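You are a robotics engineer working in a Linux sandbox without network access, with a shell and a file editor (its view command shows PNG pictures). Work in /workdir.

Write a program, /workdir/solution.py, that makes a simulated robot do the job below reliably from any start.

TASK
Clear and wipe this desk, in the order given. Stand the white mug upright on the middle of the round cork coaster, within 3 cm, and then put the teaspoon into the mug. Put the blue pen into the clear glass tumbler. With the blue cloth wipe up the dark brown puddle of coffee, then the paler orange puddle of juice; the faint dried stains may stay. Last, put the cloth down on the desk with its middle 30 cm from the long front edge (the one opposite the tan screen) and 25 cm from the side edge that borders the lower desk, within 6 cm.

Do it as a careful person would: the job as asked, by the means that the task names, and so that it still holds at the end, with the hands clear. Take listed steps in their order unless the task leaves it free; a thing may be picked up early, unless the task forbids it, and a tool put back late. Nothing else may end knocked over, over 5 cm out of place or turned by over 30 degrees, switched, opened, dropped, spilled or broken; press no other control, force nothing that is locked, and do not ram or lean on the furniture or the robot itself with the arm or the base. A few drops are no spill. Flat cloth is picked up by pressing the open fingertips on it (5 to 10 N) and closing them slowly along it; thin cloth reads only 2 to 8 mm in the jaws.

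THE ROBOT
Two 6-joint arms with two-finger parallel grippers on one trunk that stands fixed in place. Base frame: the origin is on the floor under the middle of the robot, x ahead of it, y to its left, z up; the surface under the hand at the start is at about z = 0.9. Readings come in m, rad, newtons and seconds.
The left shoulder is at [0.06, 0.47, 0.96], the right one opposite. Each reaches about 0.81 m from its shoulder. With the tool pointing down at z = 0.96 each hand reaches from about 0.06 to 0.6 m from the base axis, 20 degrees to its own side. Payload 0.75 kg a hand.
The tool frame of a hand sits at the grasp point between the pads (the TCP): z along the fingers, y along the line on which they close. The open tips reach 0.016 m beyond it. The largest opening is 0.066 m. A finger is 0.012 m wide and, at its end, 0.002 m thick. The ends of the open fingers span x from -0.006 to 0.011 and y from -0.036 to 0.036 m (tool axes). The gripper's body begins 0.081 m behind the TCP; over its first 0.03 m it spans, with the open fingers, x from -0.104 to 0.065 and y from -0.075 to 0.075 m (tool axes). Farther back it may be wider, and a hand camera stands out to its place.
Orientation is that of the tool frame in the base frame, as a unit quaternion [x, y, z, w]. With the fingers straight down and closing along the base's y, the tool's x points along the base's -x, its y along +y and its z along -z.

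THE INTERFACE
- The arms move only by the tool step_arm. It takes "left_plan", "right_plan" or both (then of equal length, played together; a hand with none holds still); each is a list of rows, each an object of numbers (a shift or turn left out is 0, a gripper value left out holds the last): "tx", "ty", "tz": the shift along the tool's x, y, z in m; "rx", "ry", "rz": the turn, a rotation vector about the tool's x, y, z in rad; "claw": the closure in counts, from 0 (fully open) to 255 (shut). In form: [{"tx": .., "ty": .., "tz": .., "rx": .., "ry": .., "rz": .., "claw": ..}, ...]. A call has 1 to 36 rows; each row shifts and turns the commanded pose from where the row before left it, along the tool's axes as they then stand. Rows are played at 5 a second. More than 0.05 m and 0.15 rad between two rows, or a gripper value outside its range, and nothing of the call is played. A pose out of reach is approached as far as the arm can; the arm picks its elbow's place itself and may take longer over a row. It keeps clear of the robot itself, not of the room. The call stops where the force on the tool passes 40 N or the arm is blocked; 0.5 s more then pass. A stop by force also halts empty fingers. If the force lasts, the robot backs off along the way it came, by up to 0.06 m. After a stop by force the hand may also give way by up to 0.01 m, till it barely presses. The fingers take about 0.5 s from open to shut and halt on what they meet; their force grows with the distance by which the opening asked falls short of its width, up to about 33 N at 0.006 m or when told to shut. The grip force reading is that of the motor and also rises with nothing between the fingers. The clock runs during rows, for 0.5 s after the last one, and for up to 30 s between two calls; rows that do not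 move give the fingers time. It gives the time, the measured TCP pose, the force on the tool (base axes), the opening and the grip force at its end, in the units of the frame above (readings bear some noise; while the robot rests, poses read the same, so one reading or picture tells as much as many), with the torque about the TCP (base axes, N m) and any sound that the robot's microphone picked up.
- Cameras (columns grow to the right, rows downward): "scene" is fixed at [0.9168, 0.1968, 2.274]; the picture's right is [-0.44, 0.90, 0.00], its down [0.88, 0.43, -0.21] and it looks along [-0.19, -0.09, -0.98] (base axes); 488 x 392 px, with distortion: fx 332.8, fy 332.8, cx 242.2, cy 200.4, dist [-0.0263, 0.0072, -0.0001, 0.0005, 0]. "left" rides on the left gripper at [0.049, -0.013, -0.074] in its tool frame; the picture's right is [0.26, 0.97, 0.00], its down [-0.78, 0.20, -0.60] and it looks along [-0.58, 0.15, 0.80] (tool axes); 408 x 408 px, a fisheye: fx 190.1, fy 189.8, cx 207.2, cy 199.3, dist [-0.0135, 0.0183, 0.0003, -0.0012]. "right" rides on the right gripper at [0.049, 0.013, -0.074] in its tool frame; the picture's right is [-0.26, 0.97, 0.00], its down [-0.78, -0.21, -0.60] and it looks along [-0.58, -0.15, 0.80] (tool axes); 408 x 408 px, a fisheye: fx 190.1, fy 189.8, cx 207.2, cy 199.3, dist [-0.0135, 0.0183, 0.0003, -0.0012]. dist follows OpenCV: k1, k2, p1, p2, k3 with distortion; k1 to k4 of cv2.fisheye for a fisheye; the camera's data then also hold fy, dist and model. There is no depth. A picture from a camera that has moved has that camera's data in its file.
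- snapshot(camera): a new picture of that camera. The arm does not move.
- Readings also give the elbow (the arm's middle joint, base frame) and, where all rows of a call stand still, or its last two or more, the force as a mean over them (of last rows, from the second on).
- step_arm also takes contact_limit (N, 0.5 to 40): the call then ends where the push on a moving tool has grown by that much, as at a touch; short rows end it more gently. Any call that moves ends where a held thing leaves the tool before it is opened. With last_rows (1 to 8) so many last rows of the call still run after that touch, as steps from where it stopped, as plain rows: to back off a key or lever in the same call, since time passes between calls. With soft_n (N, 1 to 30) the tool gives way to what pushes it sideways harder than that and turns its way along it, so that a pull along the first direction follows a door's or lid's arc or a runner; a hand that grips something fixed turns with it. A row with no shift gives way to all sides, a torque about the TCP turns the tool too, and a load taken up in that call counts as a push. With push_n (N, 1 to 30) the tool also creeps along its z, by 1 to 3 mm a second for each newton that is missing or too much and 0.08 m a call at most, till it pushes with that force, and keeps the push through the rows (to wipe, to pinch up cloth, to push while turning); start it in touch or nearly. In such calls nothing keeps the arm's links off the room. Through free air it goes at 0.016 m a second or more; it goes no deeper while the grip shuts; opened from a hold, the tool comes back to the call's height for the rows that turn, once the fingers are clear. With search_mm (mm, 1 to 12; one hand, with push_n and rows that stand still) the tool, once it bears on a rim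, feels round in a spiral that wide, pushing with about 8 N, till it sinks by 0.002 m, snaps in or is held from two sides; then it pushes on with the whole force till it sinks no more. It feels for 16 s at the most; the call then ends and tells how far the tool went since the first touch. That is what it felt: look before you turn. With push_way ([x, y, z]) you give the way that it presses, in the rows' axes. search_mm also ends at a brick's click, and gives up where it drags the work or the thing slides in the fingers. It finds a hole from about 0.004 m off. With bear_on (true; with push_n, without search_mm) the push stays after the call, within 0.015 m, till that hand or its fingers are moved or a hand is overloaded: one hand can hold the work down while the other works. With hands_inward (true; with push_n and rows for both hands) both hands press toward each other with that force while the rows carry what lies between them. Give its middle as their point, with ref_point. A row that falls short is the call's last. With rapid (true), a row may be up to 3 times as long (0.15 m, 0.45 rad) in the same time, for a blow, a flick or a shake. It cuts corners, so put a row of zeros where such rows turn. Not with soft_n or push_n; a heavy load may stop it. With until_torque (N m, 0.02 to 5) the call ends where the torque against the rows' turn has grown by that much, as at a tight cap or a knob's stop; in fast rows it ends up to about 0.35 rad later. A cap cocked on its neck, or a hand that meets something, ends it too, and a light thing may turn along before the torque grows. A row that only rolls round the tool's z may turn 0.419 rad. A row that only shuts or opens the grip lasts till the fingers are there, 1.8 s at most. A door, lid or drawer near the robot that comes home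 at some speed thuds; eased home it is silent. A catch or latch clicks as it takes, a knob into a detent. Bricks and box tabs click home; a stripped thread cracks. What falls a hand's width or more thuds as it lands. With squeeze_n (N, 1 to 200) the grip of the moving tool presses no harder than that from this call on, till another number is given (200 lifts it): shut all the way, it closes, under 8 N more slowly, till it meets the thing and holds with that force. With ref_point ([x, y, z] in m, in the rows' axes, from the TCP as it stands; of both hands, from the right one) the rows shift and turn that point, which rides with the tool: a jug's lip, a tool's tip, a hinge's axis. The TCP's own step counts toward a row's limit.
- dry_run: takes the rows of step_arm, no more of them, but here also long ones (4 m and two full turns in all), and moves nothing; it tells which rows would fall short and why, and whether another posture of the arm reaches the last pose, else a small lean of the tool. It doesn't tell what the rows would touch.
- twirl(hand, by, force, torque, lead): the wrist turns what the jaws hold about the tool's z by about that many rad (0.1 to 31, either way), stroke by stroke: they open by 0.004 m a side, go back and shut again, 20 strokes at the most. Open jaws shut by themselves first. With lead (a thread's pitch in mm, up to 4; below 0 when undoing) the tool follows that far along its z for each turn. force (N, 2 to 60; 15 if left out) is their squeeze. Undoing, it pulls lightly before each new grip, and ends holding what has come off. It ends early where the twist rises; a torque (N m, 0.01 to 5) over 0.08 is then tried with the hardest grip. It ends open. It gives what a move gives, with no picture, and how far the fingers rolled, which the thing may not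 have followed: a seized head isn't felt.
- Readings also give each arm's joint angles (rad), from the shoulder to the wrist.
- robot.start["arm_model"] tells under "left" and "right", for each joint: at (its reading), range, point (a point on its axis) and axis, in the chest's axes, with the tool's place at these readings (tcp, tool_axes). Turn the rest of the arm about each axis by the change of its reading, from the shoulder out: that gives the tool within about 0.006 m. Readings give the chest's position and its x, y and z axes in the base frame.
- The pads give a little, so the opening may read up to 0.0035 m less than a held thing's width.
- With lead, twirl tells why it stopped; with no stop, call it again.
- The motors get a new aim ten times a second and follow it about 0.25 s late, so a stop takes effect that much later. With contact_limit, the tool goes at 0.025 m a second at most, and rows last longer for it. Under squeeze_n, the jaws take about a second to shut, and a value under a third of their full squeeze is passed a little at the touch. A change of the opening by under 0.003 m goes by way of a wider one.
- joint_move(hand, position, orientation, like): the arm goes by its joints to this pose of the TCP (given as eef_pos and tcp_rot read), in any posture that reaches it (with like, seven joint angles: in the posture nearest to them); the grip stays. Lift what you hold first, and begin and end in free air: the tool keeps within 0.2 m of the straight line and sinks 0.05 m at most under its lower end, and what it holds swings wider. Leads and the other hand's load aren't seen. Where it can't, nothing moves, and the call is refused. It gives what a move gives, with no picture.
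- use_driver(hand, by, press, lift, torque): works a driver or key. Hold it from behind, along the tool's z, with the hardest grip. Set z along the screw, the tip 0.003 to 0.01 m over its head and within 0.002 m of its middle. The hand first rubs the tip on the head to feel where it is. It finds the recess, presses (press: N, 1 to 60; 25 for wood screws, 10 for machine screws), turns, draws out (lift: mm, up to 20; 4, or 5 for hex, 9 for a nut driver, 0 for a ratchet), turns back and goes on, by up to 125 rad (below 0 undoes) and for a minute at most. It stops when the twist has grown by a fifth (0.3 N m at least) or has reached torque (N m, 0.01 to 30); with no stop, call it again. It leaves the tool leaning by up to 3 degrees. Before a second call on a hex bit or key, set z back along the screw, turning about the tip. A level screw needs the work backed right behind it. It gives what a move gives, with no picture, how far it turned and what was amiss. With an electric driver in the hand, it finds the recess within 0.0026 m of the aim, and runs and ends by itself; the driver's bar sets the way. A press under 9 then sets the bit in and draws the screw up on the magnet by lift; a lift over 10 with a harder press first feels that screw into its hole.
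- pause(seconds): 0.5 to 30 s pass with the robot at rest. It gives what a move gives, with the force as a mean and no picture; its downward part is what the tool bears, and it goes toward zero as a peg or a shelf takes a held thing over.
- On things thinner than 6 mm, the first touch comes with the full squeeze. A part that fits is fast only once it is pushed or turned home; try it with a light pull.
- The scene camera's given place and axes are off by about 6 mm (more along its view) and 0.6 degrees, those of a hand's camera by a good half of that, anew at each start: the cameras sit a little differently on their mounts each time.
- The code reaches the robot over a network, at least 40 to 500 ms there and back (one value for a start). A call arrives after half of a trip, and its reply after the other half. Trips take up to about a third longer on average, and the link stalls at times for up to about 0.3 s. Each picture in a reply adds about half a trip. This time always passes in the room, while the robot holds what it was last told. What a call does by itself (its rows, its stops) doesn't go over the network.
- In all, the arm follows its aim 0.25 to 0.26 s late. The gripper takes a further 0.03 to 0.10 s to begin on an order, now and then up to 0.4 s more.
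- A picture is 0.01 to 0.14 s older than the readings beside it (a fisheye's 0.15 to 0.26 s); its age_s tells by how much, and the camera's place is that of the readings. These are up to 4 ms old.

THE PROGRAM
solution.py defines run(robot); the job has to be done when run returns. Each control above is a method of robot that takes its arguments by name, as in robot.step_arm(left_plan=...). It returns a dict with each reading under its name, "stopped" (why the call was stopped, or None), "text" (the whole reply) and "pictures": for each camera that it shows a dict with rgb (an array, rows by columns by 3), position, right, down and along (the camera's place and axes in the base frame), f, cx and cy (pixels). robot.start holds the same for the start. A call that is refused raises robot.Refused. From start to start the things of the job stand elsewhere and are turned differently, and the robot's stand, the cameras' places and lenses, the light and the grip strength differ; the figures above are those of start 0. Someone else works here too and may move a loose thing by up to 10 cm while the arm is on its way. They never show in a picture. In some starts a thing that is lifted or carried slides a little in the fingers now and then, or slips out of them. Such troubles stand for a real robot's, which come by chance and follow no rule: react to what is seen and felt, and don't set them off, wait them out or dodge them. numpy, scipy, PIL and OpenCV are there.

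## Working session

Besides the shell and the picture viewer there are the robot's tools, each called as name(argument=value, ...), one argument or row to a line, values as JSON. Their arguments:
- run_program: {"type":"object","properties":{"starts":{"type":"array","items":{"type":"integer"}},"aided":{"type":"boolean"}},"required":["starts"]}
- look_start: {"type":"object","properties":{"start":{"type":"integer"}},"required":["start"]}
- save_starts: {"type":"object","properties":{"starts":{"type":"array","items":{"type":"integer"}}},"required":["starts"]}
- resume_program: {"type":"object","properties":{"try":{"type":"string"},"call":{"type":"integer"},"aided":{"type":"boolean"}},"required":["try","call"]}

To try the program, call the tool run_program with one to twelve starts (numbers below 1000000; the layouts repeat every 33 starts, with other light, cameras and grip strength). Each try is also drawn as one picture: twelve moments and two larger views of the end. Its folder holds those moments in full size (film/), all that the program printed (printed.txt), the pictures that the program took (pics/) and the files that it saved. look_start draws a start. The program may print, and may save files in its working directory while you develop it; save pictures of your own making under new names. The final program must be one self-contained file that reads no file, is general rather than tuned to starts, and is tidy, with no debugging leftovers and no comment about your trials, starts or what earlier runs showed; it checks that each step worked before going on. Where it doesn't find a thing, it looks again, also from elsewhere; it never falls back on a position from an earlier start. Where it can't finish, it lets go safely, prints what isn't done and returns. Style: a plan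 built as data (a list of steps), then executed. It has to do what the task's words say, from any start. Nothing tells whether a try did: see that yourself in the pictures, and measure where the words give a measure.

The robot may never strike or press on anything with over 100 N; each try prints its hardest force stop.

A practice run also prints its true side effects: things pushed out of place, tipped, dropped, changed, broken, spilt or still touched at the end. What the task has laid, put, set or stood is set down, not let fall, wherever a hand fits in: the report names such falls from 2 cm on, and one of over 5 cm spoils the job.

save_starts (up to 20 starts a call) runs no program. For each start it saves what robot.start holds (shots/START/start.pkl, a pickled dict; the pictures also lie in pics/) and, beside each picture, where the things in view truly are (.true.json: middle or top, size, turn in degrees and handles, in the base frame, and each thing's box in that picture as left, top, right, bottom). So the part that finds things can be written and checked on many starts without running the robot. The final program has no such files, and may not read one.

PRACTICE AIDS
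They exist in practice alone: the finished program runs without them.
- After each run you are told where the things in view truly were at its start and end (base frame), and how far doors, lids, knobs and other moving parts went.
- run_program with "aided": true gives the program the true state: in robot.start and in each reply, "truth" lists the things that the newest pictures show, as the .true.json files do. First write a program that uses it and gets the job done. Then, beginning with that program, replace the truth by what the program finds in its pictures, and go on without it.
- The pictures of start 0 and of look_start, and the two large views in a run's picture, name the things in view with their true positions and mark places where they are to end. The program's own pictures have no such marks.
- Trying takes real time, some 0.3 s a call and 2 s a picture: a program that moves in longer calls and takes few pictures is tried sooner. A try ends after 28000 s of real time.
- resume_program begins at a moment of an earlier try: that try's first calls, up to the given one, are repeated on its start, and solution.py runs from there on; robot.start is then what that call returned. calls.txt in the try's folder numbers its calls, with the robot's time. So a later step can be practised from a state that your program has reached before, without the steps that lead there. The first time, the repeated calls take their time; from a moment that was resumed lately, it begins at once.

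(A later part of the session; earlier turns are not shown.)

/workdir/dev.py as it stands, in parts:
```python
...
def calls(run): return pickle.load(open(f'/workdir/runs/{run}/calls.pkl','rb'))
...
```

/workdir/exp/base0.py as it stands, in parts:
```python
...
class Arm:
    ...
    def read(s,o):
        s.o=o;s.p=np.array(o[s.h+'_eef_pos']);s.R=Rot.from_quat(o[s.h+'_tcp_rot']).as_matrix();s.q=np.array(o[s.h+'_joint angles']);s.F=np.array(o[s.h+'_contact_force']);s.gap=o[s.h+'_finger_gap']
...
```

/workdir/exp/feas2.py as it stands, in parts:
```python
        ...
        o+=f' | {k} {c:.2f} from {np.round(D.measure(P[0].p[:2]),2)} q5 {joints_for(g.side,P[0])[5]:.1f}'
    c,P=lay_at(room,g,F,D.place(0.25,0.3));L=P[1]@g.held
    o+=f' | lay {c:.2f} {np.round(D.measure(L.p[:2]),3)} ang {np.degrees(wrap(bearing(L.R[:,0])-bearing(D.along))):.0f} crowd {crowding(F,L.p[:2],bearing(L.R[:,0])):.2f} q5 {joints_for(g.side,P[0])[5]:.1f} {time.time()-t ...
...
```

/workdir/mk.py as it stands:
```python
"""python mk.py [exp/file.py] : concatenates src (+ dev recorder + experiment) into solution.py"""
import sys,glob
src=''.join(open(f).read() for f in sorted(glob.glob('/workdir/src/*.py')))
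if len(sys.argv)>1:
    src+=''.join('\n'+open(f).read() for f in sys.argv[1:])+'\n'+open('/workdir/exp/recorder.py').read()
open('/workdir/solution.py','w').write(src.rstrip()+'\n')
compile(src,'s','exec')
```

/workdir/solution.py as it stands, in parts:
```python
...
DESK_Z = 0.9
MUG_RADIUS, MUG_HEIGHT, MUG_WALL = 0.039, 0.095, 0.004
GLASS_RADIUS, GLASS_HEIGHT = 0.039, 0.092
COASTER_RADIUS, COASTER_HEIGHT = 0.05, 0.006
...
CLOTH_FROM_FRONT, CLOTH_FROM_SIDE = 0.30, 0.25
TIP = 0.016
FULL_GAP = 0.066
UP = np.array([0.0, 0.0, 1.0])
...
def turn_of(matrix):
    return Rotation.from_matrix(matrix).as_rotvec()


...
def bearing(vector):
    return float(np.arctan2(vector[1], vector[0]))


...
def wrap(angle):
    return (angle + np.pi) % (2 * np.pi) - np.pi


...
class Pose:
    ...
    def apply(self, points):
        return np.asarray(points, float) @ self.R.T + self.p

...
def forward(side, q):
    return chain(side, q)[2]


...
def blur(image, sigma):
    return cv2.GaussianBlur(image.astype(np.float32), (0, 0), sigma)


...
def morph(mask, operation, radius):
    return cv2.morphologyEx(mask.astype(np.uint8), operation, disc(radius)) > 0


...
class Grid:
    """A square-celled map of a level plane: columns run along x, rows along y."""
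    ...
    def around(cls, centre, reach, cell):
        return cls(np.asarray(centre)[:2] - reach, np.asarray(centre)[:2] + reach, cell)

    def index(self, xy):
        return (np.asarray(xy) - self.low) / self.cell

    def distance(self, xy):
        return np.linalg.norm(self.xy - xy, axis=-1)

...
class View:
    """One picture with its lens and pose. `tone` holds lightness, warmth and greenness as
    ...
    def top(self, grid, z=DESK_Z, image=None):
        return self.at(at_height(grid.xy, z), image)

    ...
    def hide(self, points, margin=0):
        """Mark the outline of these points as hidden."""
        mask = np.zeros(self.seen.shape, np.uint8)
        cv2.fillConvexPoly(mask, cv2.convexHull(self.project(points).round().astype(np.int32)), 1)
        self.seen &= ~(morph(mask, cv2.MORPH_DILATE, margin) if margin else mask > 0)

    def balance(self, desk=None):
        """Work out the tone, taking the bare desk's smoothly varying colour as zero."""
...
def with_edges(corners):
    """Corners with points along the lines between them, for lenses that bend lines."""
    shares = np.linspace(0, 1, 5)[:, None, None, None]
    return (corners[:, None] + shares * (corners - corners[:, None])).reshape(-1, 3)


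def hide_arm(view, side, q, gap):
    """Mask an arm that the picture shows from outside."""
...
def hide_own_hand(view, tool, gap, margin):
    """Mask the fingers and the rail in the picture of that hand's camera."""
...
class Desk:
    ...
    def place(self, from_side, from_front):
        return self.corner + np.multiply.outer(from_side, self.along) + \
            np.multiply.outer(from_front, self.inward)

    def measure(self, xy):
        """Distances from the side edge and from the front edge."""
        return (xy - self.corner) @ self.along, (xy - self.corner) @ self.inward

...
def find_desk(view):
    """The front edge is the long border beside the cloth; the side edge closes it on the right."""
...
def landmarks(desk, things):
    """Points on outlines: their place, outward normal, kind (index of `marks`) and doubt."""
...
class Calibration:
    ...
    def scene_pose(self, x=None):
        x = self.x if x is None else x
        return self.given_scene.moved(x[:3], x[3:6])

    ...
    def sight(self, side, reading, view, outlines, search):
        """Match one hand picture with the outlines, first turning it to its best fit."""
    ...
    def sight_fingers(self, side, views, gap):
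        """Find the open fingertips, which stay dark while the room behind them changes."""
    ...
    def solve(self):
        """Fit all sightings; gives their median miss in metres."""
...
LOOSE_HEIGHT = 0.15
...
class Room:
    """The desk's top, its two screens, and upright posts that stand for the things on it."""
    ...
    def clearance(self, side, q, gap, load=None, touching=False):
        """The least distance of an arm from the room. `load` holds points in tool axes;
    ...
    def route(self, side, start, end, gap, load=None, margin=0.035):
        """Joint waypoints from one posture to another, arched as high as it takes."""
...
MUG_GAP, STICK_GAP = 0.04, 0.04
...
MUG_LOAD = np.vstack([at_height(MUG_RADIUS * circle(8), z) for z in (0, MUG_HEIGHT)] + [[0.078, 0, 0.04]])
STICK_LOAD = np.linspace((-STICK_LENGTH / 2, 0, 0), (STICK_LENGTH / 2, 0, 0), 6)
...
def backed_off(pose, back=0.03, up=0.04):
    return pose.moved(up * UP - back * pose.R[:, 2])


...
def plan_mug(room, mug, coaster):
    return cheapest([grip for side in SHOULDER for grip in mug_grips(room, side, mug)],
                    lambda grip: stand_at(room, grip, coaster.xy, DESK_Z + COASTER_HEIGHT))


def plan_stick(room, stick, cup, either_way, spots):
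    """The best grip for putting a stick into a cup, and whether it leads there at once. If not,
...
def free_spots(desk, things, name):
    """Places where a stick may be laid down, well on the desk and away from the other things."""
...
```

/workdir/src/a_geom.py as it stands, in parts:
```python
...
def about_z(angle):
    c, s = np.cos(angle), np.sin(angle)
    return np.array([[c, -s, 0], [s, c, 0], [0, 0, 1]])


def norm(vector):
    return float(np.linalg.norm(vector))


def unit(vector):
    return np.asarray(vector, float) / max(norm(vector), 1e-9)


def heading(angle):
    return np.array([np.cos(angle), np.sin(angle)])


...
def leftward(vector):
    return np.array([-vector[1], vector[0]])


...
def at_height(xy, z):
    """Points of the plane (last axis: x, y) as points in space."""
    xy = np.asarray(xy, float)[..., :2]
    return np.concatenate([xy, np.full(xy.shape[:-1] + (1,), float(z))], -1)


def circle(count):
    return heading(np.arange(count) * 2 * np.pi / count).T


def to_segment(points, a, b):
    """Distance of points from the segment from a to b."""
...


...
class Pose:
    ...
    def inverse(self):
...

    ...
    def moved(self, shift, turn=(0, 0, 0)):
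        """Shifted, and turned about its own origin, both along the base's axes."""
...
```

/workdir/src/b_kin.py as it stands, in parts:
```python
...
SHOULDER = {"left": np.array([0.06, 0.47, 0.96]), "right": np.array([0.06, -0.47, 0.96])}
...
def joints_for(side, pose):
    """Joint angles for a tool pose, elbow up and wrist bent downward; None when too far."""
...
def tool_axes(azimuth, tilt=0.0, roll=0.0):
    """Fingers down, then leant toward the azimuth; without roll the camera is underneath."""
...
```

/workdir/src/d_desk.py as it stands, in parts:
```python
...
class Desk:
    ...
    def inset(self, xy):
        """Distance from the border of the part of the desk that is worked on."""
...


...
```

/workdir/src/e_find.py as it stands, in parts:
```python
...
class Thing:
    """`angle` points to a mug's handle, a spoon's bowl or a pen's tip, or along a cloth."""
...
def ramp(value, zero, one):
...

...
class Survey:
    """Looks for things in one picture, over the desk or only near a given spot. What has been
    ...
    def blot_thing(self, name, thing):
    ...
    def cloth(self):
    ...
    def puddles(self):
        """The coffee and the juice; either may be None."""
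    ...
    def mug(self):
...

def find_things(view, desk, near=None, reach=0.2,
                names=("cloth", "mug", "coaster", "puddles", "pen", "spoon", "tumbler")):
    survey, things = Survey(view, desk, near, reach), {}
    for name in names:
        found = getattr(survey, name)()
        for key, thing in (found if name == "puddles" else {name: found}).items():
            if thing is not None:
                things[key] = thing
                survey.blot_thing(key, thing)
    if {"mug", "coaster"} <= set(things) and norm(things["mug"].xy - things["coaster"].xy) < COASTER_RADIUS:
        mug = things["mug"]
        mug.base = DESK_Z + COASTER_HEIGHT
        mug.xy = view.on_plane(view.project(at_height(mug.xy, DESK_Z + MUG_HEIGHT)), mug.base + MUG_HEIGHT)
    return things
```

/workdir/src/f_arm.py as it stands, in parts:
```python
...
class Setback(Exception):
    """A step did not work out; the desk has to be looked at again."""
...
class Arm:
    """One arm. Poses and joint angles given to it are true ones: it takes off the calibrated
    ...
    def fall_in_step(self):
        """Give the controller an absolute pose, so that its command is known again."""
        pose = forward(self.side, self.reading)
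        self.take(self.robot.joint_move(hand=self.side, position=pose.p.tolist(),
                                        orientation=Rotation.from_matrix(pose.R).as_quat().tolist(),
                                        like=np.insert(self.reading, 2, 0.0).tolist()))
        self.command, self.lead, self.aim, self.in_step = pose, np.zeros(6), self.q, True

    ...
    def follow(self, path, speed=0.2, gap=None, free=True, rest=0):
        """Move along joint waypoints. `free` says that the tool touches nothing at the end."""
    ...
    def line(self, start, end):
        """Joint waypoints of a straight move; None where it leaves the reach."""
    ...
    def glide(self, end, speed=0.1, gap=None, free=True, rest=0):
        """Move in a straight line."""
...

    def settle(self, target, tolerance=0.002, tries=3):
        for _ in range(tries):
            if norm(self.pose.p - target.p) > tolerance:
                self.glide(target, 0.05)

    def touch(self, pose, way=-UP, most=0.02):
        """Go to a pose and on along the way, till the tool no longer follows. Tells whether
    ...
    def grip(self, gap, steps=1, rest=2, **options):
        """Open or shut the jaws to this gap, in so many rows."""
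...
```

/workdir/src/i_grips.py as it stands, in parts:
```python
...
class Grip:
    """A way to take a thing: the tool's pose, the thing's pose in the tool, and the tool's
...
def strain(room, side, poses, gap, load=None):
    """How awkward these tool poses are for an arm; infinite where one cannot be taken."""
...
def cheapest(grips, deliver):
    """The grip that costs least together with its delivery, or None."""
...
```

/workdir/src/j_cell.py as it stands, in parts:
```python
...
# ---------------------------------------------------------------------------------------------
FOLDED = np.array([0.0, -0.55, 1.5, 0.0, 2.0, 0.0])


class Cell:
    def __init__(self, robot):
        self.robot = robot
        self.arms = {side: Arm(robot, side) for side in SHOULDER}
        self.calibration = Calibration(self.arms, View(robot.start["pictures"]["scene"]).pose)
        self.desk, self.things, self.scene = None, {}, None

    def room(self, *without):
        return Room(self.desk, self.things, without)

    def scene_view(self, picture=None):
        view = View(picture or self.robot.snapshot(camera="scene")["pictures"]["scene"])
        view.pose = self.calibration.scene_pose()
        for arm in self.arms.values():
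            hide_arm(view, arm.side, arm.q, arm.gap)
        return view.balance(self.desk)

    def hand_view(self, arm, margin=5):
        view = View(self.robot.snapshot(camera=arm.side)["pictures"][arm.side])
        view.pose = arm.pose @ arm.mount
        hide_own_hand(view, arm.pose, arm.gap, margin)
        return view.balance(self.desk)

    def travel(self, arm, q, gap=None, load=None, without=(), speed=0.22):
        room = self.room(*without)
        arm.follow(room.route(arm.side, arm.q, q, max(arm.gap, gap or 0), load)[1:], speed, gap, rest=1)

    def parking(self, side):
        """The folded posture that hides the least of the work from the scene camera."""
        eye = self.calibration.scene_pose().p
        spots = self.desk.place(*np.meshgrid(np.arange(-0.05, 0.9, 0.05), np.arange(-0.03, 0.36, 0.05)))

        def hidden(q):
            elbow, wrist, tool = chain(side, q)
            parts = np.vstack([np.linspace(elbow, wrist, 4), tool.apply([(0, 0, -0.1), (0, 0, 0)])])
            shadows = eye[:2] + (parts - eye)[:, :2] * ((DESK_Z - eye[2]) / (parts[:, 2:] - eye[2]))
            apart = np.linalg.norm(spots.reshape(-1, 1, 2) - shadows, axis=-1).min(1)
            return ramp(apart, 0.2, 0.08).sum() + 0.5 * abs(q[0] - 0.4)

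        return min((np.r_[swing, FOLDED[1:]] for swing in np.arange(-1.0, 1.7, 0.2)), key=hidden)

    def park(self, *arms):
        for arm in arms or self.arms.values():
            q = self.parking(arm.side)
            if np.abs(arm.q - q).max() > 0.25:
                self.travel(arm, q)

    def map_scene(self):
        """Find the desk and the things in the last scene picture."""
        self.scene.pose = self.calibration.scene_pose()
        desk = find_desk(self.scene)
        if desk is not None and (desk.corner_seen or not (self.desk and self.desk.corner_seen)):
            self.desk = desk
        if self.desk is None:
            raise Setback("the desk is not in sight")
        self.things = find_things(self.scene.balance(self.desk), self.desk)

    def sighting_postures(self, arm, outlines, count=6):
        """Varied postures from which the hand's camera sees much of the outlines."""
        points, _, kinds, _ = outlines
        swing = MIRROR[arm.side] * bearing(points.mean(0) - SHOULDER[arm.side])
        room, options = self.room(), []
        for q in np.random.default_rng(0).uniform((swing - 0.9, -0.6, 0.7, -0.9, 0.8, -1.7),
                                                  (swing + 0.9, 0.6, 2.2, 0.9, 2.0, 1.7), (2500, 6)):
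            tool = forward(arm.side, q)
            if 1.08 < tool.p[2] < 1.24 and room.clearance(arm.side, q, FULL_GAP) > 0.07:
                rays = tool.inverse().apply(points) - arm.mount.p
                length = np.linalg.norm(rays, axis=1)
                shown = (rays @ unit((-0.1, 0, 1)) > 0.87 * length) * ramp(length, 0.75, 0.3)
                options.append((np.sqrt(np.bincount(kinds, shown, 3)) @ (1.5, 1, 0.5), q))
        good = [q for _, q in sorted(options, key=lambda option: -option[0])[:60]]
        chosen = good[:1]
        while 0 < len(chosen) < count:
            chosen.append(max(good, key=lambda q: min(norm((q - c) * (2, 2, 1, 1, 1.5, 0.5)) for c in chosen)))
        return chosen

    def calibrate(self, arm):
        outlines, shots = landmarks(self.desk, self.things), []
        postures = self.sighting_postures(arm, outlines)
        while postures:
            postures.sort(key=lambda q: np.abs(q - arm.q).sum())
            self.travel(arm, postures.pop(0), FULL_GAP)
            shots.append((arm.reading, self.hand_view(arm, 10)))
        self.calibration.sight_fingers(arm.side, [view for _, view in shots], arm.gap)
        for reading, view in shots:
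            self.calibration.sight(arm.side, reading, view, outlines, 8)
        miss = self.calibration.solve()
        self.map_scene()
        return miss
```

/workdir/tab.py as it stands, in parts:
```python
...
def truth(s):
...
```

```bash
cd /workdir && cat > src/i_grips2.py <<'E'
# ---------------------------------------------------------------------------------------------
# Planning the work with the cloth
# ---------------------------------------------------------------------------------------------
CLOTH_THICKNESS = 0.012
CLOTH_LIFT = 0.07
CLOTH_RELEASE_GAP = 0.055
CLOTH_LOAD = np.array([[x, y, z] for x in (-0.09, 0, 0.09) for y in (-0.04, 0.04) for z in (-0.03, 0.02)])
SCRUB = np.array([[-0.065, 0], [0.025, 0], [0.025, 0.014], [-0.04, 0.014], [-0.04, -0.014], [0.025, -0.014],
                  [0.025, 0], [-0.05, 0]])


def lying(xy, angle):
    return Pose(at_height(xy, DESK_Z + CLOTH_THICKNESS), about_z(angle))


def crowding(things, xy, angle):
    """How near a cloth lying there comes to the other things and to the puddles still there."""
    spine = xy - 0.07 * heading(angle), xy + 0.07 * heading(angle)
    radii = {"mug": MUG_RADIUS, "tumbler": GLASS_RADIUS, "coaster": COASTER_RADIUS, "coffee": 0.04, "juice": 0.04}
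    gaps = [to_segment(things[name].xy, *spine) - radius for name, radius in radii.items() if name in things]
    if "mug" in things:
        gaps.append(to_segment(things["mug"].xy + 0.06 * heading(things["mug"].angle), *spine) - 0.015)
    return 5 * float((ramp(np.array(gaps + [1.0]), 0.075, 0.0) ** 2).sum())


def leaning_away(things, cloth, lean):
    """The cloth's pose, tipped so that the hand on it leans away from the mug."""
    toward = unit(things["mug"].xy - cloth.p[:2]) if "mug" in things else np.zeros(2)
    return cloth.moved(0.0, at_height(-lean * leftward(toward), 0))


def cloth_grips(room, side, cloth):
    """Pinches across the cloth's middle."""
    for flip, skew, tilt in product((0, np.pi), np.radians([0, -15, 15]), np.radians([0, -12, 12, -24, 24])):
        R = tool_axes(0, tilt)
        on_cloth = Pose(-TIP * R[:, 2], R)
        grasp = lying(cloth.xy, cloth.angle + flip + skew) @ on_cloth
        cost = 4 * abs(tilt) + 3 * abs(skew)
        yield Grip(side, grasp, on_cloth.inverse(), FULL_GAP,
                   cost + strain(room, side, (grasp.moved(CLOTH_LIFT * UP), grasp), FULL_GAP))


def easiest(room, grip, options, gap):
    """Of options (cost, the tool's poses), the one that costs least with its strain and roll."""
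    best, roll = (np.inf, ()), joints_for(grip.side, grip.grasp)[5]
    for cost, poses in sorted(options, key=lambda option: option[0]):
        if cost >= best[0]:
            break
        cost += strain(room, grip.side, poses[:3], gap)
        if np.isfinite(cost):
            cost += 0.2 * abs(joints_for(grip.side, poses[0])[5] - roll)
            best = min(best, (cost, poses), key=lambda option: option[0])
    return best


def scrub_over(room, grip, things, name):
    """The cost and the tool's poses for sweeping the cloth broadside over a puddle, from beside it."""
    others, options = {key: thing for key, thing in things.items() if key != name}, []
    for way, flip, lean in product(np.radians(np.arange(0, 360, 20)), (1, -1), np.radians([0, 15])):
        spots = things[name].xy + SCRUB @ np.array([heading(way), leftward(heading(way))])
        angle = way + flip * np.pi / 2
        down = leaning_away(things, lying(spots[0], angle), lean) @ grip.held.inverse()
        if room.desk.inset(spots).min() > 0.02:
            options.append((max(crowding(others, xy, angle) for xy in spots) + 2 * lean,
                            (down.moved(CLOTH_LIFT * UP), *(down.moved(at_height(xy - spots[0], 0)) for xy in spots))))
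    return easiest(room, grip, options, 0.02)


def lay_at(room, grip, things, goal):
    """The cost and the tool's poses for laying the cloth down at the goal, clear of the rest."""
    options = []
    for shift, angle in product(np.vstack([[0, 0], 0.014 * circle(8), 0.028 * circle(8)]),
                                np.radians(np.arange(0, 360, 20))):
        cost = crowding(things, goal + shift, angle) + 600 * norm(shift) ** 2
        for lean in np.radians([0, 15, 28]):
            down = leaning_away(things, lying(goal + shift, angle), lean) @ grip.held.inverse()
            options.append((cost + 1.5 * lean, (down.moved(-CLOTH_LIFT * down.R[:, 2]), down)))
    return easiest(room, grip, options, CLOTH_RELEASE_GAP)


def plan_cloth(room, things, goal):
    def deliver(grip):
        costs = [scrub_over(room, grip, things, name)[0] for name in ("coffee", "juice") if name in things]
        cost, poses = lay_at(room, grip, things, goal)
        return 0.2 * (cost + sum(costs)), poses

    return cheapest([grip for side in SHOULDER for grip in cloth_grips(room, side, things["cloth"])], deliver)


E
sed -i 's/L=P\[1\]@g.held/L=P[1]@g.held;o+=f" lean {np.degrees(np.arccos(L.R[2,2])):.0f}"/' exp/feas2.py; python exp/feas2.py 2 7 8 9 11 12 14 15 18 23 24 25 28 29 32
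```

```text
2 right cost 0.51 tilt 0 q [ 0.5  0.4  1.5  0.   1.3 -0.1] | coffee 0.37 from [0.24 0.16] q5 -0.8 | juice 0.01 from [0.07 0.12] q5 -0.1 lean 15 | lay 0.46 [0.25 0.3 ] ang -26 crowd 0.00 q5 0.0 0.3s
7 right cost 0.60 tilt 0 q [ 0.2 -0.   2.   0.   1.1 -0.3] | coffee 0.24 from [0.25 0.14] q5 -1.3 | juice 0.02 from [0.07 0.12] q5 -0.3 lean 15 | lay 0.98 [0.24 0.31] ang -85 crowd 0.00 q5 0.8 0.6s
8 right cost 0.54 tilt 0 q [ 0.4  0.1  1.9  0.   1.1 -0.1] | coffee 0.25 from [0.25 0.14] q5 -1.1 | juice 0.03 from [0.07 0.12] q5 -0.0 lean 15 | lay 0.73 [0.24 0.31] ang -65 crowd 0.00 q5 0.6 0.3s
9 left cost 0.93 tilt 0 q [-0.1  0.7  0.9  0.   1.5 -1.1] | coffee 0.26 from [0.24 0.15] q5 0.1 | juice 0.13 from [0.05 0.12] q5 -0.7 lean 0 | lay 0.07 [0.25 0.3 ] ang -175 crowd 0.00 q5 -1.0 0.4s
11 right cost 0.54 tilt 0 q [ 0.4  0.1  1.9  0.   1.1 -0.1] | coffee 0.79 from [0.25 0.14] q5 -1.0 | juice 0.03 from [0.07 0.12] q5 -0.0 lean 0 | lay 0.16 [0.24 0.31] ang -25 crowd 0.00 q5 0.0 0.3s
12 right cost 1.03 tilt 0 q [ 0.4  0.1  1.9  0.   1.1 -0.1] | coffee 0.53 from [0.25 0.12] q5 -1.4 | juice 0.03 from [0.07 0.12] q5 -0.0 lean 28 | lay 1.68 [0.23 0.32] ang -64 crowd 0.24 q5 0.3 0.9s
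14 right cost 0.64 tilt 0 q [ 0.5  0.4  1.5  0.   1.3 -0.1] | coffee 0.37 from [0.24 0.16] q5 -0.8 | juice 0.01 from [0.07 0.12] q5 -0.1 lean 15 | lay 1.09 [0.24 0.29] ang 75 crowd 0.00 q5 -1.6 0.4s
15 right cost 0.56 tilt 0 q [ 0.4  0.1  1.9  0.   1.1 -0.1] | coffee 0.25 from [0.25 0.14] q5 -1.1 | juice 0.03 from [0.07 0.12] q5 -0.0 lean 15 | lay 0.82 [0.236 0.3  ] ang -85 crowd 0.00 q5 1.1 0.4s
18 right cost 1.58 tilt 0 q [ 0.5  0.2  1.8  0.   1.2 -0.1] | coffee 0.25 from [0.25 0.14] q5 -1.1 | juice 0.02 from [0.07 0.12] q5 -0.1 lean 28 | lay 3.63 [0.222 0.3  ] ang -85 crowd 0.89 q5 0.8 0.9s
23 right cost 0.57 tilt 0 q [ 0.4  0.1  1.9  0.   1.1 -0.1] | coffee 0.35 from [0.25 0.12] q5 -1.4 | juice 0.03 from [0.07 0.12] q5 -0.0 lean 15 | lay 0.76 [0.24 0.31] ang -65 crowd 0.00 q5 0.6 0.3s
24 right cost 0.60 tilt 0 q [-0.3  0.6  1.2 -0.   1.4  1.5] | coffee 0.23 from [0.25 0.14] q5 0.4 | juice 0.09 from [0.04 0.12] q5 1.3 lean 0 | lay 0.59 [0.236 0.3  ] ang 130 crowd 0.06 q5 2.4 0.6s
25 right cost 0.59 tilt 0 q [ 0.5  0.4  1.5  0.   1.3 -0.1] | coffee 0.37 from [0.24 0.16] q5 -0.8 | juice 0.01 from [0.07 0.12] q5 -0.1 lean 15 | lay 0.83 [0.236 0.3  ] ang -85 crowd 0.00 q5 1.1 0.3s
28 right cost 1.15 tilt 0 q [ 0.4  0.1  1.9  0.   1.1 -0.1] | coffee 0.73 from [0.25 0.12] q5 -1.4 | juice 0.03 from [0.07 0.12] q5 -0.0 lean 28 | lay 1.59 [0.23 0.32] ang -64 crowd 0.16 q5 0.3 1.0s
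29 right cost 0.72 tilt 0 q [ 0.4  0.1  1.9  0.   1.1 -0.1] | coffee 0.25 from [0.25 0.14] q5 -1.1 | juice 0.03 from [0.07 0.12] q5 -0.0 lean 28 | lay 1.62 [0.222 0.3  ] ang -84 crowd 0.10 q5 0.7 0.3s
32 right cost 0.73 tilt 0 q [ 0.4 -0.1  2.1  0.   1.1 -0.2] | coffee 0.23 from [0.25 0.14] q5 -1.1 | juice 0.05 from [0.09 0.12] q5 -0.4 lean 28 | lay 1.70 [0.222 0.3  ] ang -85 crowd 0.14 q5 0.6 0.5s
```

```bash
cd /workdir && df -h . | tail -1 && python - <<'E'
def sub(f,a,b,n=1):
    s=open(f).read();assert s.count(a)>=1,(f,a);open(f,'w').write(s.replace(a,b) if n==0 else s.replace(a,b,n))
sub('src/e_find.py','''def find_things(view, desk, near=None, reach=0.2,
                names=("cloth", "mug", "coaster", "puddles", "pen", "spoon", "tumbler")):
    survey, things = Survey(view, desk, near, reach), {}
    for name in names:
''','''SOUGHT = ("cloth", "mug", "coaster", "puddles", "pen", "spoon", "tumbler")


def find_things(view, desk, names=SOUGHT, known=None, near=None, reach=0.2):
    """The things of these names that a picture shows, beside those that are known."""
    survey, things = Survey(view, desk, near, reach), {}
    for name, thing in (known or {}).items():
        survey.blot_thing(name, thing)
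    for name in names:
''')
sub('src/e_find.py','''                survey.blot_thing(key, thing)
    if {"mug", "coaster"} <= set(things) and norm(things["mug"].xy - things["coaster"].xy) < COASTER_RADIUS:
        mug = things["mug"]
''','''                survey.blot_thing(key, thing)
    mug, coaster = things.get("mug"), things.get("coaster") or (known or {}).get("coaster")
    if mug and coaster and norm(mug.xy - coaster.xy) < COASTER_RADIUS:
''')
sub('src/f_arm.py','''        self.take(self.robot.joint_move(hand=self.side, position=pose.p.tolist(),
                                        orientation=Rotation.from_matrix(pose.R).as_quat().tolist(),
                                        like=np.insert(self.reading, 2, 0.0).tolist()))
''','''        self.take(self.robot.joint_move(hand=self.side, position=pose.p.tolist(),
                                        orientation=Rotation.from_matrix(pose.R).as_quat().tolist(),
                                        like=np.insert(self.reading, 2, 0.0).tolist()))
''')
sub('src/f_arm.py','''    def settle(self, target, tolerance=0.002, tries=3):
        for _ in range(tries):
            if norm(self.pose.p - target.p) > tolerance:
                self.glide(target, 0.05)
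''','''    def settle(self, target, tolerance=0.004):
        for _ in range(2):
            if norm(self.pose.p - target.p) > tolerance:
                self.glide(target, 0.05)

    def withdraw(self, *shifts):
        """Move by the first of these shifts that is within reach."""
        for shift in shifts:
            path = self.line(self.pose, self.pose.moved(shift))
            if path is not None:
                return self.follow(path, 0.07)
''')
s=open('src/j_cell.py').read()
a=s.index('FOLDED =');b=s.index('    def parking');c=s.index('    def park(');d=s.index('    def sighting_postures')
s=s[:a]+'''FOLDED = np.array([0.0, -0.55, 1.5, 0.0, 2.0, 0.0])
LOADS = {"mug": MUG_LOAD, "spoon": STICK_LOAD, "pen": STICK_LOAD, "cloth": CLOTH_LOAD}
PUDDLES = ("coffee", "juice")
SAME_PLACE = 0.012


class Cell:
    """`things` holds what the latest pictures show on the desk; `load` names what `grip` holds."""

    def __init__(self, robot):
        self.robot = robot
        self.arms = {side: Arm(robot, side) for side in SHOULDER}
        self.calibration = Calibration(self.arms, View(robot.start["pictures"]["scene"]).pose)
        self.desk, self.scene, self.things = None, None, {}
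        self.load, self.grip = None, None
        self.puddles, self.wiped, self.in_cups, self.doubted = {}, set(), {}, {}

    @property
    def arm(self):
        """The arm that is at work."""
        return self.arms[self.grip.side]

    def room(self, *without):
        return Room(self.desk, self.things, without)

    def load_points(self):
        return self.grip.held.apply(LOADS[self.load]) if self.load else None

    def scene_view(self, picture=None):
        view = View(picture or self.robot.snapshot(camera="scene")["pictures"]["scene"])
        view.pose = self.calibration.scene_pose()
        for arm in self.arms.values():
            hide_arm(view, arm.side, arm.q, arm.gap)
        return self.finish(view)

    def hand_view(self, arm, margin=5):
        view = View(self.robot.snapshot(camera=arm.side)["pictures"][arm.side])
        view.pose = arm.pose @ arm.mount
        hide_own_hand(view, arm.pose, arm.gap, margin)
        return self.finish(view)

    def finish(self, view):
        if self.load in ("mug", "spoon", "pen"):
            view.hide(self.arm.pose.apply(with_edges(self.load_points())), 8 if view.fisheye else 1)
        return view.balance(self.desk)

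    def travel(self, arm, q, gap=None, speed=0.22):
        path = self.room().route(arm.side, arm.q, q, max(arm.gap, gap or 0), self.load_points())
        arm.follow(path[1:], speed, gap, rest=1)

'''+s[b:c]+'''    def park(self, *arms):
        for arm in arms or sorted(self.arms.values(), key=lambda arm: arm.pose.p[2]):
            q = self.parking(arm.side)
            if np.abs(arm.q - q).max() > 0.25:
                self.travel(arm, q)

    def map_desk(self):
        self.scene.pose = self.calibration.scene_pose()
        desk = find_desk(self.scene)
        if desk is not None and (desk.corner_seen or not (self.desk and self.desk.corner_seen)):
            self.desk = desk
        if self.desk is None:
            raise Setback("the desk is not in sight")
        self.things, self.puddles = {}, {}
        self.note(self.scene.balance(self.desk))

    def note(self, view):
        """Add what a picture shows of the things that are not yet found."""
        gone = {*self.things, *self.in_cups, self.load, "puddles" if len(self.puddles) == 2 else None}
        found = find_things(view, self.desk, [name for name in SOUGHT if name not in gone], self.things)
        self.puddles = {name: found.pop(name) for name in PUDDLES if name in found} | self.puddles
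        self.things |= found | {name: puddle for name, puddle in self.puddles.items() if name not in self.wiped}
        for cup in set(self.in_cups.values()) & set(self.things):
            self.things[cup].filled = True

    def survey(self):
        """Fold the arms away and look at the whole desk afresh."""
        self.park()
        self.scene, self.things = self.scene_view(), {}
        self.note(self.scene)

    def search(self, names):
        """Look for missing things again, with the arms elsewhere and through the hands' cameras."""
        self.note(self.scene_view())
        for arm in self.arms.values():
            for q in self.sighting_postures(arm, landmarks(self.desk, self.things), 4):
                if set(names) <= set(self.things):
                    break
                self.travel(arm, q, FULL_GAP)
                self.note(self.scene_view())
                self.note(self.hand_view(arm))
            self.park(arm)

    def glance(self, name):
        """A thing as it shows now, at or near its known place; None if it does not show."""
        known = self.things[name]
        others = {key: thing for key, thing in self.things.items() if key != name and
                  {key, name} != {"mug", "coaster"}}
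        seen = [find_things(view, self.desk, [name], others, known.xy, 0.19).get(name)
                for view in (self.scene_view(), self.hand_view(self.arm))]
        seen = [replace(thing, base=known.base, filled=known.filled) for thing in seen if thing]
        return known if any(same_place(name, thing, known) for thing in seen) else next(iter(seen), None)

'''+s[d:]
s=s.replace('''        self.calibration.sight_fingers(arm.side, [view for _, view in shots], arm.gap)
        for reading, view in shots:
            self.calibration.sight(arm.side, reading, view, outlines, 8)
        miss = self.calibration.solve()
        self.map_scene()
        return miss
''','''        if shots:
            self.calibration.sight_fingers(arm.side, [view for _, view in shots], arm.gap)
            for reading, view in shots:
                self.calibration.sight(arm.side, reading, view, outlines, 8)
            self.calibration.solve()
            self.map_desk()
            self.park(arm)

    def prepare(self):
        """Find the desk, and calibrate the cameras and the arms against each other."""
        self.scene = self.scene_view(self.robot.start["pictures"]["scene"])
        self.map_desk()
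        for arm in self.arms.values():
            arm.fall_in_step()
        self.park()
        self.scene = self.scene_view()
        self.map_desk()
        for arm in sorted(self.arms.values(), key=lambda arm: norm(SHOULDER[arm.side][:2] - self.desk.corner)):
            self.calibrate(arm)
        self.survey()


def same_place(name, seen, known):
    turned = abs(wrap(2 * (seen.angle - known.angle))) / 2 if name in ("pen", "spoon", "cloth") else 0.0
    return norm(seen.xy - known.xy) < SAME_PLACE * (2 if name == "cloth" else 1) and turned < 0.25
''')
open('src/j_cell.py','w').write(s)
E
cat > src/k_skills.py <<'E'
# ---------------------------------------------------------------------------------------------
# Handling things
# ---------------------------------------------------------------------------------------------
HELD_GAPS = {"mug": (0.002, 0.02), "spoon": (0.001, 0.02), "pen": (0.004, 0.02), "cloth": (0.002, 0.05)}


def reach_for(cell, name, grip):
    """Bring the open hand over a thing and see that it is still there."""
    if grip is None:
        raise Setback(f"no way to take the {name} was found")
    cell.grip = grip
    cell.travel(cell.arm, joints_for(grip.side, backed_off(grip.grasp, *hover_of(name))), grip.gap)
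    known, doubted = cell.things[name], cell.doubted.pop(name, None)
    if cell.glance(name) is not known and not (doubted and same_place(name, doubted, known)):
        cell.doubted[name] = known
        raise Setback(f"the {name} does not show where it was")
    return cell.arm


def hover_of(name):
    return (0.0, CLOTH_LIFT) if name == "cloth" else (0.03, 0.04)


def take(cell, name, lift, steps=4):
    """Shut the jaws on a thing and lift it by that shift."""
    cell.arm.grip(0.0, steps)
    cell.load = name
    check_hold(cell)
    del cell.things[name]
    cell.arm.glide(cell.grip.grasp.moved(lift), 0.05)
    check_hold(cell)


def holds(cell):
    least, most = HELD_GAPS[cell.load]
    return least < cell.arm.gap < most


def check_hold(cell):
    if not holds(cell):
        raise Setback(f"the {cell.load} is not in the hand")


def carry(cell, end):
    """Take the load to this pose of the tool, no higher than it takes."""
    arm, room, load, start = cell.arm, cell.room(), cell.load_points(), cell.arm.pose
    across = at_height(leftward(unit((end.p - start.p)[:2])), 0)
    middle = start.moved((end.p - start.p) / 2, turn_of(end.R @ start.R.T) / 2)
    detours = sorted(product((0, 0.03, 0.1, 0.14), (0, 0.05, -0.05, 0.1, -0.1)), key=lambda d: 2 * d[0] + abs(d[1]))
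    for rise, aside in detours if cell.load in ("mug", "cloth") else ():
        corners = start, start.moved(rise * UP), middle.moved(rise * UP + aside * across), end.moved(rise * UP), end
        legs = [arm.line(a, b) for a, b in zip(corners, corners[1:])]
        if all(leg is not None for leg in legs):
            clear = [room.clearance(arm.side, q, arm.gap, load, touching=True) for q in np.vstack(legs)]
            if min(clear) > min(0.018, clear[0], clear[-1]) - 0.003:
                arm.follow(np.vstack(legs), 0.1, rest=1)
                break
    else:
        cell.travel(arm, joints_for(arm.side, end), speed=0.15)
    check_hold(cell)


def bring_to(cell, name, plan):
    """Carry the load over the thing of that name, wherever it shows by then. Gives the tool's
    poses over it and down at it."""
    poses = cell.grip.delivery
    for _ in range(3):
        carry(cell, poses[0])
        cell.arm.settle(poses[0])
        known, seen, doubted = cell.things[name], cell.glance(name), cell.doubted.pop(name, None)
        if seen is known or (seen is None and doubted and same_place(name, doubted, known)):
            return poses
        if seen is None:
            cell.doubted[name] = known
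            break
        cell.things[name] = seen
        cost, poses = plan(cell.room(), cell.grip, seen)
        if not np.isfinite(cost):
            break
    raise Setback(f"the {name} does not show where it was")


def lower(cell, down, way=-UP):
    """Bring the hand down till it or its load meets something."""
    cell.arm.glide(down.moved(-0.012 * way), 0.05)
    return cell.arm.touch(down, way)


def let_go(cell, gap, back, up):
    """Open the jaws and draw the hand back and up."""
    arm = cell.arm
    arm.grip(gap, 4)
    if cell.load in ("mug", "spoon", "pen") and cell.load not in cell.in_cups:
        pose = arm.pose @ cell.grip.held
        cell.things[cell.load] = Thing(pose.p[:2], bearing(pose.R[:, 0]))
    cell.load = None
    arm.withdraw(up * UP - back * arm.pose.R[:, 2], -0.05 * arm.pose.R[:, 2], up * UP)
    arm.withdraw(0.03 * (UP - arm.pose.R[:, 2]), -0.04 * arm.pose.R[:, 2])


def set_down(cell, over, down):
    carry(cell, over)
    lower(cell, down)
    let_go(cell, cell.grip.gap, 0.03, 0.04)


def recover(cell):
    """Come to rest after a setback: put back what is held, open the hand and draw it clear."""
    for arm in cell.arms.values():
        if not arm.in_step:
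            arm.fall_in_step()
    if cell.grip is None:
        return
    arm, grasp = cell.arm, cell.grip.grasp
    if cell.load and holds(cell):
        lowest = arm.pose.apply(cell.load_points())[:, 2].min()
        upright_stick = cell.load in ("spoon", "pen") and abs((arm.pose @ cell.grip.held).R[2, 0]) > 0.7
        rise = DESK_Z + (MUG_HEIGHT + 0.03 if upright_stick else 0.03) - lowest
        if rise > 0.005:
            arm.withdraw(rise * UP)
        set_down(cell, grasp.moved(0.035 * UP), grasp)
    elif cell.load or arm.pose.p[2] < DESK_Z + LOOSE_HEIGHT:
        cell.load = None
        let_go(cell, max(arm.gap, cell.grip.gap), 0.03, 0.04)


# ---------------------------------------------------------------------------------------------
# The steps of the job, and how each is checked. A check gives None where it cannot tell.
# ---------------------------------------------------------------------------------------------
def stand_mug(cell):
    things = cell.things
    grip = plan_mug(cell.room("mug"), things["mug"], things["coaster"])
    arm = reach_for(cell, "mug", grip)
    arm.glide(grip.grasp, 0.06)
    take(cell, "mug", 0.035 * UP)
    _, down = bring_to(cell, "coaster", stand_on)
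    if not lower(cell, down):
        raise Setback("the mug did not come to stand")
    let_go(cell, MUG_GAP, 0.03, 0.04)
    cell.survey()


def mug_stands(cell):
    if {"mug", "coaster"} <= set(cell.things):
        return norm(cell.things["mug"].xy - cell.things["coaster"].xy) < 0.02
    return None


def put_into(name, cup, cell):
    things = cell.things
    grip, direct = plan_stick(cell.room(name), things[name], things[cup], name == "pen",
                              free_spots(cell.desk, things, name))
    reach_for(cell, name, grip)
    lower(cell, grip.grasp)
    take(cell, name, backed_off(grip.grasp).p - grip.grasp.p)
    if direct:
        over, down = bring_to(cell, cup, insert_into)
        lower(cell, down, unit(down.p - over.p))
        check_hold(cell)
        cell.glance(cup)
        cell.in_cups[name], cell.things[cup].filled = cup, True
        let_go(cell, 0.03, 0.05, 0.02)
        cell.hand_view(cell.arm)
    else:
        set_down(cell, *grip.delivery)
    cell.survey()


def stands_in(name, cell):
    return name in cell.in_cups


def cloth_goal(cell):
    return cell.desk.place(CLOTH_FROM_SIDE, CLOTH_FROM_FRONT)


def hold_cloth(cell):
    """Pinch the cloth up across its middle, unless it is in the hand."""
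    if cell.load != "cloth":
        grip = plan_cloth(cell.room("cloth"), cell.things, cloth_goal(cell))
        reach_for(cell, "cloth", grip)
        if not lower(cell, grip.grasp):
            raise Setback("the fingers did not meet the cloth")
        take(cell, "cloth", CLOTH_LIFT * UP, 10)
    return cell.arm


def wipe(name, cell):
    arm = hold_cloth(cell)
    cost, poses = scrub_over(cell.room(), cell.grip, cell.things, name)
    if not np.isfinite(cost):
        raise Setback(f"no way to wipe the {name} was found")
    carry(cell, poses[0])
    if not lower(cell, poses[1]):
        raise Setback("the cloth did not meet the desk")
    pressed = (forward(arm.side, arm.aim).p[2] - poses[1].p[2]) * UP
    legs = [arm.line(a.moved(pressed), b.moved(pressed)) for a, b in zip(poses[1:], poses[2:])]
    arm.follow(np.vstack([leg for leg in legs if leg is not None]), 0.06, free=False)
    aside = poses[0].moved(0.05 * unit(poses[1].p - poses[2].p) + 0.03 * UP)
    arm.glide(poses[-1].moved(CLOTH_LIFT * UP), 0.1)
    check_hold(cell)
    if np.isfinite(strain(cell.room(), arm.side, [aside], arm.gap, cell.load_points())):
        arm.glide(aside, 0.1)
    if is_dry(cell.puddles[name], [cell.scene_view(), cell.hand_view(arm)]):
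        cell.wiped.add(name)
        del cell.things[name]


def is_dry(puddle, views):
    """Whether the views show the puddle's place, and no wet patch at or around it."""
    grid = Grid.around(puddle.xy, 0.06, 0.002)
    shown, wet = np.zeros((2, *grid.xy.shape[:2]), bool)
    for view in views:
        tone, seen = view.top(grid)
        seen &= ~morph(tone[..., 1] < -0.15, cv2.MORPH_DILATE, 2) & (grid.distance(puddle.xy) < 0.06)
        shown |= seen
        wet |= seen & (blur(tone[..., 1], 1.5) > 0.1) & (tone[..., 0] > -1.3)
    return shown[grid.distance(puddle.xy) < 0.035].mean() > 0.8 and wet.sum() * grid.cell ** 2 < 2e-4


def is_wiped(name, cell):
    return name in cell.wiped


def lay_cloth(cell):
    arm = hold_cloth(cell)
    cost, poses = lay_at(cell.room(), cell.grip, cell.things, cloth_goal(cell))
    if not np.isfinite(cost):
        raise Setback("no way to lay the cloth down was found")
    carry(cell, poses[0])
    arm.glide(poses[1].moved(0.006 * UP), 0.06)
    let_go(cell, CLOTH_RELEASE_GAP, 0.05, 0.015)
    cell.survey()


def cloth_lies(cell):
    if cell.load == "cloth" or len(cell.wiped) < len(PUDDLES):
        return False
    return norm(cell.things["cloth"].xy - cloth_goal(cell)) < 0.045 if "cloth" in cell.things else None


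E
cat > src/l_plan.py <<'E'
# ---------------------------------------------------------------------------------------------
# The plan
# ---------------------------------------------------------------------------------------------
@dataclass(frozen=True)
class Step:
    words: str
    needs: tuple
    act: object
    check: object


PLAN = [
    Step("stand the mug on the coaster", ("mug", "coaster"), stand_mug, mug_stands),
    Step("put the teaspoon into the mug", ("spoon", "mug"),
         partial(put_into, "spoon", "mug"), partial(stands_in, "spoon")),
    Step("put the pen into the tumbler", ("pen", "tumbler"),
         partial(put_into, "pen", "tumbler"), partial(stands_in, "pen")),
    Step("wipe up the coffee", ("cloth", "coffee"), partial(wipe, "coffee"), partial(is_wiped, "coffee")),
    Step("wipe up the juice", ("cloth", "juice"), partial(wipe, "juice"), partial(is_wiped, "juice")),
    Step("lay the cloth down at its place", ("cloth",), lay_cloth, cloth_lies),
]
ATTEMPTS = 8


def come_to_rest(cell):
    """Let go of everything safely, fold the arms away and look at the desk."""
    for _ in range(4):
        try:
            recover(cell)
            return cell.survey()
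        except (Setback, cell.robot.Refused) as trouble:
            print(f"While letting go: {trouble}")


def execute(cell, plan):
    """Always work on the first step that is not seen to be done. Gives the steps left undone."""
    done, tries = {}, Counter()
    while True:
        done |= {step: verdict for step in plan if (verdict := step.check(cell)) is not None}
        undone = [step for step in plan if not done.get(step)]
        if not undone or tries[undone[0]] == ATTEMPTS:
            return undone
        step = undone[0]
        tries[step] += 1
        missing = [name for name in step.needs if name not in cell.things and name != cell.load]
        try:
            if cell.load and (missing or cell.load not in step.needs):
                come_to_rest(cell)
            elif missing:
                cell.search(missing)
            else:
                step.act(cell)
        except (Setback, cell.robot.Refused) as trouble:
            print(f"While trying to {step.words}: {trouble}")
            come_to_rest(cell)


def run(robot):
    cell = Cell(robot)
    cell.prepare()
    undone = execute(cell, PLAN)
    if undone:
        come_to_rest(cell)
        print("Not done: " + "; ".join(step.words for step in undone))
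    else:
        print("The desk is cleared and wiped.")
E
cat > exp/common.py <<'E'
import time as _time, sys as _sys, copy as _copy
_w0=_time.time()
NAMES={'mug':'mug','coaster':'coaster','spoon':'teaspoon','pen':'pen','tumbler':'tumbler','cloth':'blue microfibre cloth'}
VIEWS=[];CELL=[None]
def _true(k):
    t=REC.truth.get(NAMES.get(k))
    return None if not t else np.array(t['centre'][:2])-(0.019*heading(np.radians(t.get('yaw',0))) if k=='mug' else 0)
def cmp(cell):
    o=''
    for k in (*NAMES,'coffee','juice'):
        if k not in cell.things: o+=f' {k} --'
        elif _true(k) is None: o+=f' {k} @{np.round(cell.desk.measure(cell.things[k].xy),3)}'
        else: o+=f' {k} {np.round((cell.things[k].xy-_true(k))*1e3).astype(int)}({cell.things[k].score:.2f})'
    log('MAP',o)
def tr(*names):
    for k in names:
        t=REC.truth.get(NAMES.get(k))
        if t: log('     TRUE',k,{a:b for a,b in t.items() if a not in('name','box','handles','size','corners','own_corners')})
def _head(): return f'  #{len(REC.calls)-1} t{REC.t} w{int(_time.time()-_w0)}'
def _stack():
    f=_sys._getframe(2);o=[]
    while f and f.f_code.co_name not in('execute','run'):
        if not f.f_code.co_name.startswith(('_','<')): o.append(f.f_code.co_name)
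        f=f.f_back
    return '/'.join(o[::-1])
def _wrap(owner,name,after):
    f0=getattr(owner,name) if not isinstance(owner,dict) else owner[name]
    def _w(*a,**k):
        r=f0(*a,**k);after(r,*a,**k);return r
    if isinstance(owner,dict): owner[name]=_w
    else: setattr(owner,name,_w)
def _fol(r,s,*a,**k):
    log(_head(),_stack(),s.side,'p',s.pose.p.round(3),'err',np.round((s.pose.p-forward(s.side,s.aim).p)*1e3).astype(int),'F',s.force,'gap',s.gap)
    c=CELL[0]
    if c and c.load and NAMES[c.load] in REC.fresh:
        t=REC.truth[NAMES[c.load]];e=s.pose@c.grip.held
        log('       held',c.load,'off',np.round((np.array(t['centre'])-e.apply((0.019,0,0.047) if c.load=='mug' else (0,0,0)))*1e3).astype(int),{a:b for a,b in t.items() if a not in('name','box','handles','size','corners','own_corners')})
_wrap(Arm,'follow',_fol)
_wrap(Arm,'grip',lambda r,s,*a,**k:log(_head(),_stack(),s.side,'grip',a,'p',s.pose.p.round(3),'gap',s.gap))
_wrap(Cell,'__init__',lambda r,s,*a:CELL.__setitem__(0,s))
_wrap(Cell,'note',lambda r,s,*a:cmp(s))
_wrap(Cell,'prepare',lambda r,s:log('X',s.calibration.x.round(6).tolist(),s.desk))
_wrap(Calibration,'solve',lambda r,s:log('miss',r,len(s.sightings)))
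def _ft(r,view,desk,names=(),known=None,near=None,*a):
    if near is not None: log('   GLANCE','hand' if view.fisheye else 'scene',names,{k:(np.round((t.xy-near)*1e3).astype(int),round(t.score,2),round(t.angle,2)) for k,t in r.items()},'true',None if _true(names[0]) is None else np.round((_true(names[0])-near)*1e3).astype(int))
_wrap(globals(),'find_things',_ft)
_v0=View.__init__
def _vi(s,p): _v0(s,p);s.picture=p
View.__init__=_vi
def _fin(r,c,view):
    p={k:v for k,v in view.picture.items() if k!='rgb'};p['png']=cv2.imencode('.png',view.rgb[...,::-1])[1]
    VIEWS.append(dict(tag=_stack(),call=len(REC.calls)-1,t=REC.t,picture=p,pose=(view.pose.p,view.pose.R),seen=np.packbits(view.seen),desk=c.desk and dict(vars(c.desk)),
        things={k:dict(vars(t)) for k,t in c.things.items()},puddles={k:dict(vars(t)) for k,t in c.puddles.items()},load=c.load,in_cups=dict(c.in_cups),truth=_copy.deepcopy(REC.truth),
        arms={k:(a.q,a.gap) for k,a in c.arms.items()},grip=c.grip and (c.grip.side,c.grip.held.p,c.grip.held.R,c.grip.grasp.p,c.grip.grasp.R)))
_wrap(Cell,'finish',_fin)
def _rf(c,name,g):
    if g: log('PLAN',name,g.side,f'cost {g.cost:.2f} tilt {np.degrees(np.arccos(-g.grasp.R[2,2])):.0f}',joints_for(g.side,g.grasp).round(2),'->',g.delivery and joints_for(g.side,g.delivery[-1]).round(2))
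    return _rf0(c,name,g)
_rf0=reach_for;reach_for=_rf
import builtins as _bi
def print(*a): log('PRINT',*a);_bi.print(f't{REC.t}',*a)
E
cat > exp/recorder.py <<'E'
import pickle as _pk, traceback as _tb, builtins as _bi
np.set_printoptions(precision=4,suppress=True,linewidth=220)
_f=[None]
def log(*a):
    if _f[0] is None: _f[0]=open('log.txt','w')
    _bi.print(*a,file=_f[0],flush=True)
class _Rec:
    def __init__(s,r): s.r=r;s.start=r.start;s.Refused=r.Refused;s.calls=[('start',{},{a:b for a,b in r.start.items() if a!='pictures'})];s.truth={t['name']:t for t in r.start.get('truth',[])};s.t=0;s.fresh=set()
    def __getattr__(s,n):
        def f(**k):
            o=getattr(s.r,n)(**k);s.calls.append((n,k,{a:b for a,b in o.items() if a!='pictures'}));s.t=o.get('t',s.t)
            s.fresh={t['name'] for t in o.get('truth') or []}
            for t in o.get('truth') or []: s.truth[t['name']]=t
            if o.get('stopped'): log('  !! call',len(s.calls)-1,n,o['stopped'])
            snd=[l for l in o.get('text','').splitlines() if 'sound' in l.lower() or 'heard' in l.lower()]
            if snd: log('  ** call',len(s.calls)-1,snd)
            return o
        return f
_run=run
def run(robot):
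    global REC
    REC=r=_Rec(robot)
    try: _run(r)
    except Exception: log(_tb.format_exc());_bi.print(_tb.format_exc()[-800:])
    finally: _pk.dump(r.calls,open('calls.pkl','wb'));_pk.dump(VIEWS,open('views.pkl','wb'));log('END',_head());_bi.print('end',_head())
E
echo 'PLAN=PLAN[:3];ATTEMPTS=5' > exp/e6.py
python mk.py exp/common.py exp/e6.py && python -m pyflakes solution.py 2>/dev/null | head
```

```text
/dev/vda        252G  1.8G   80G   3% /
```

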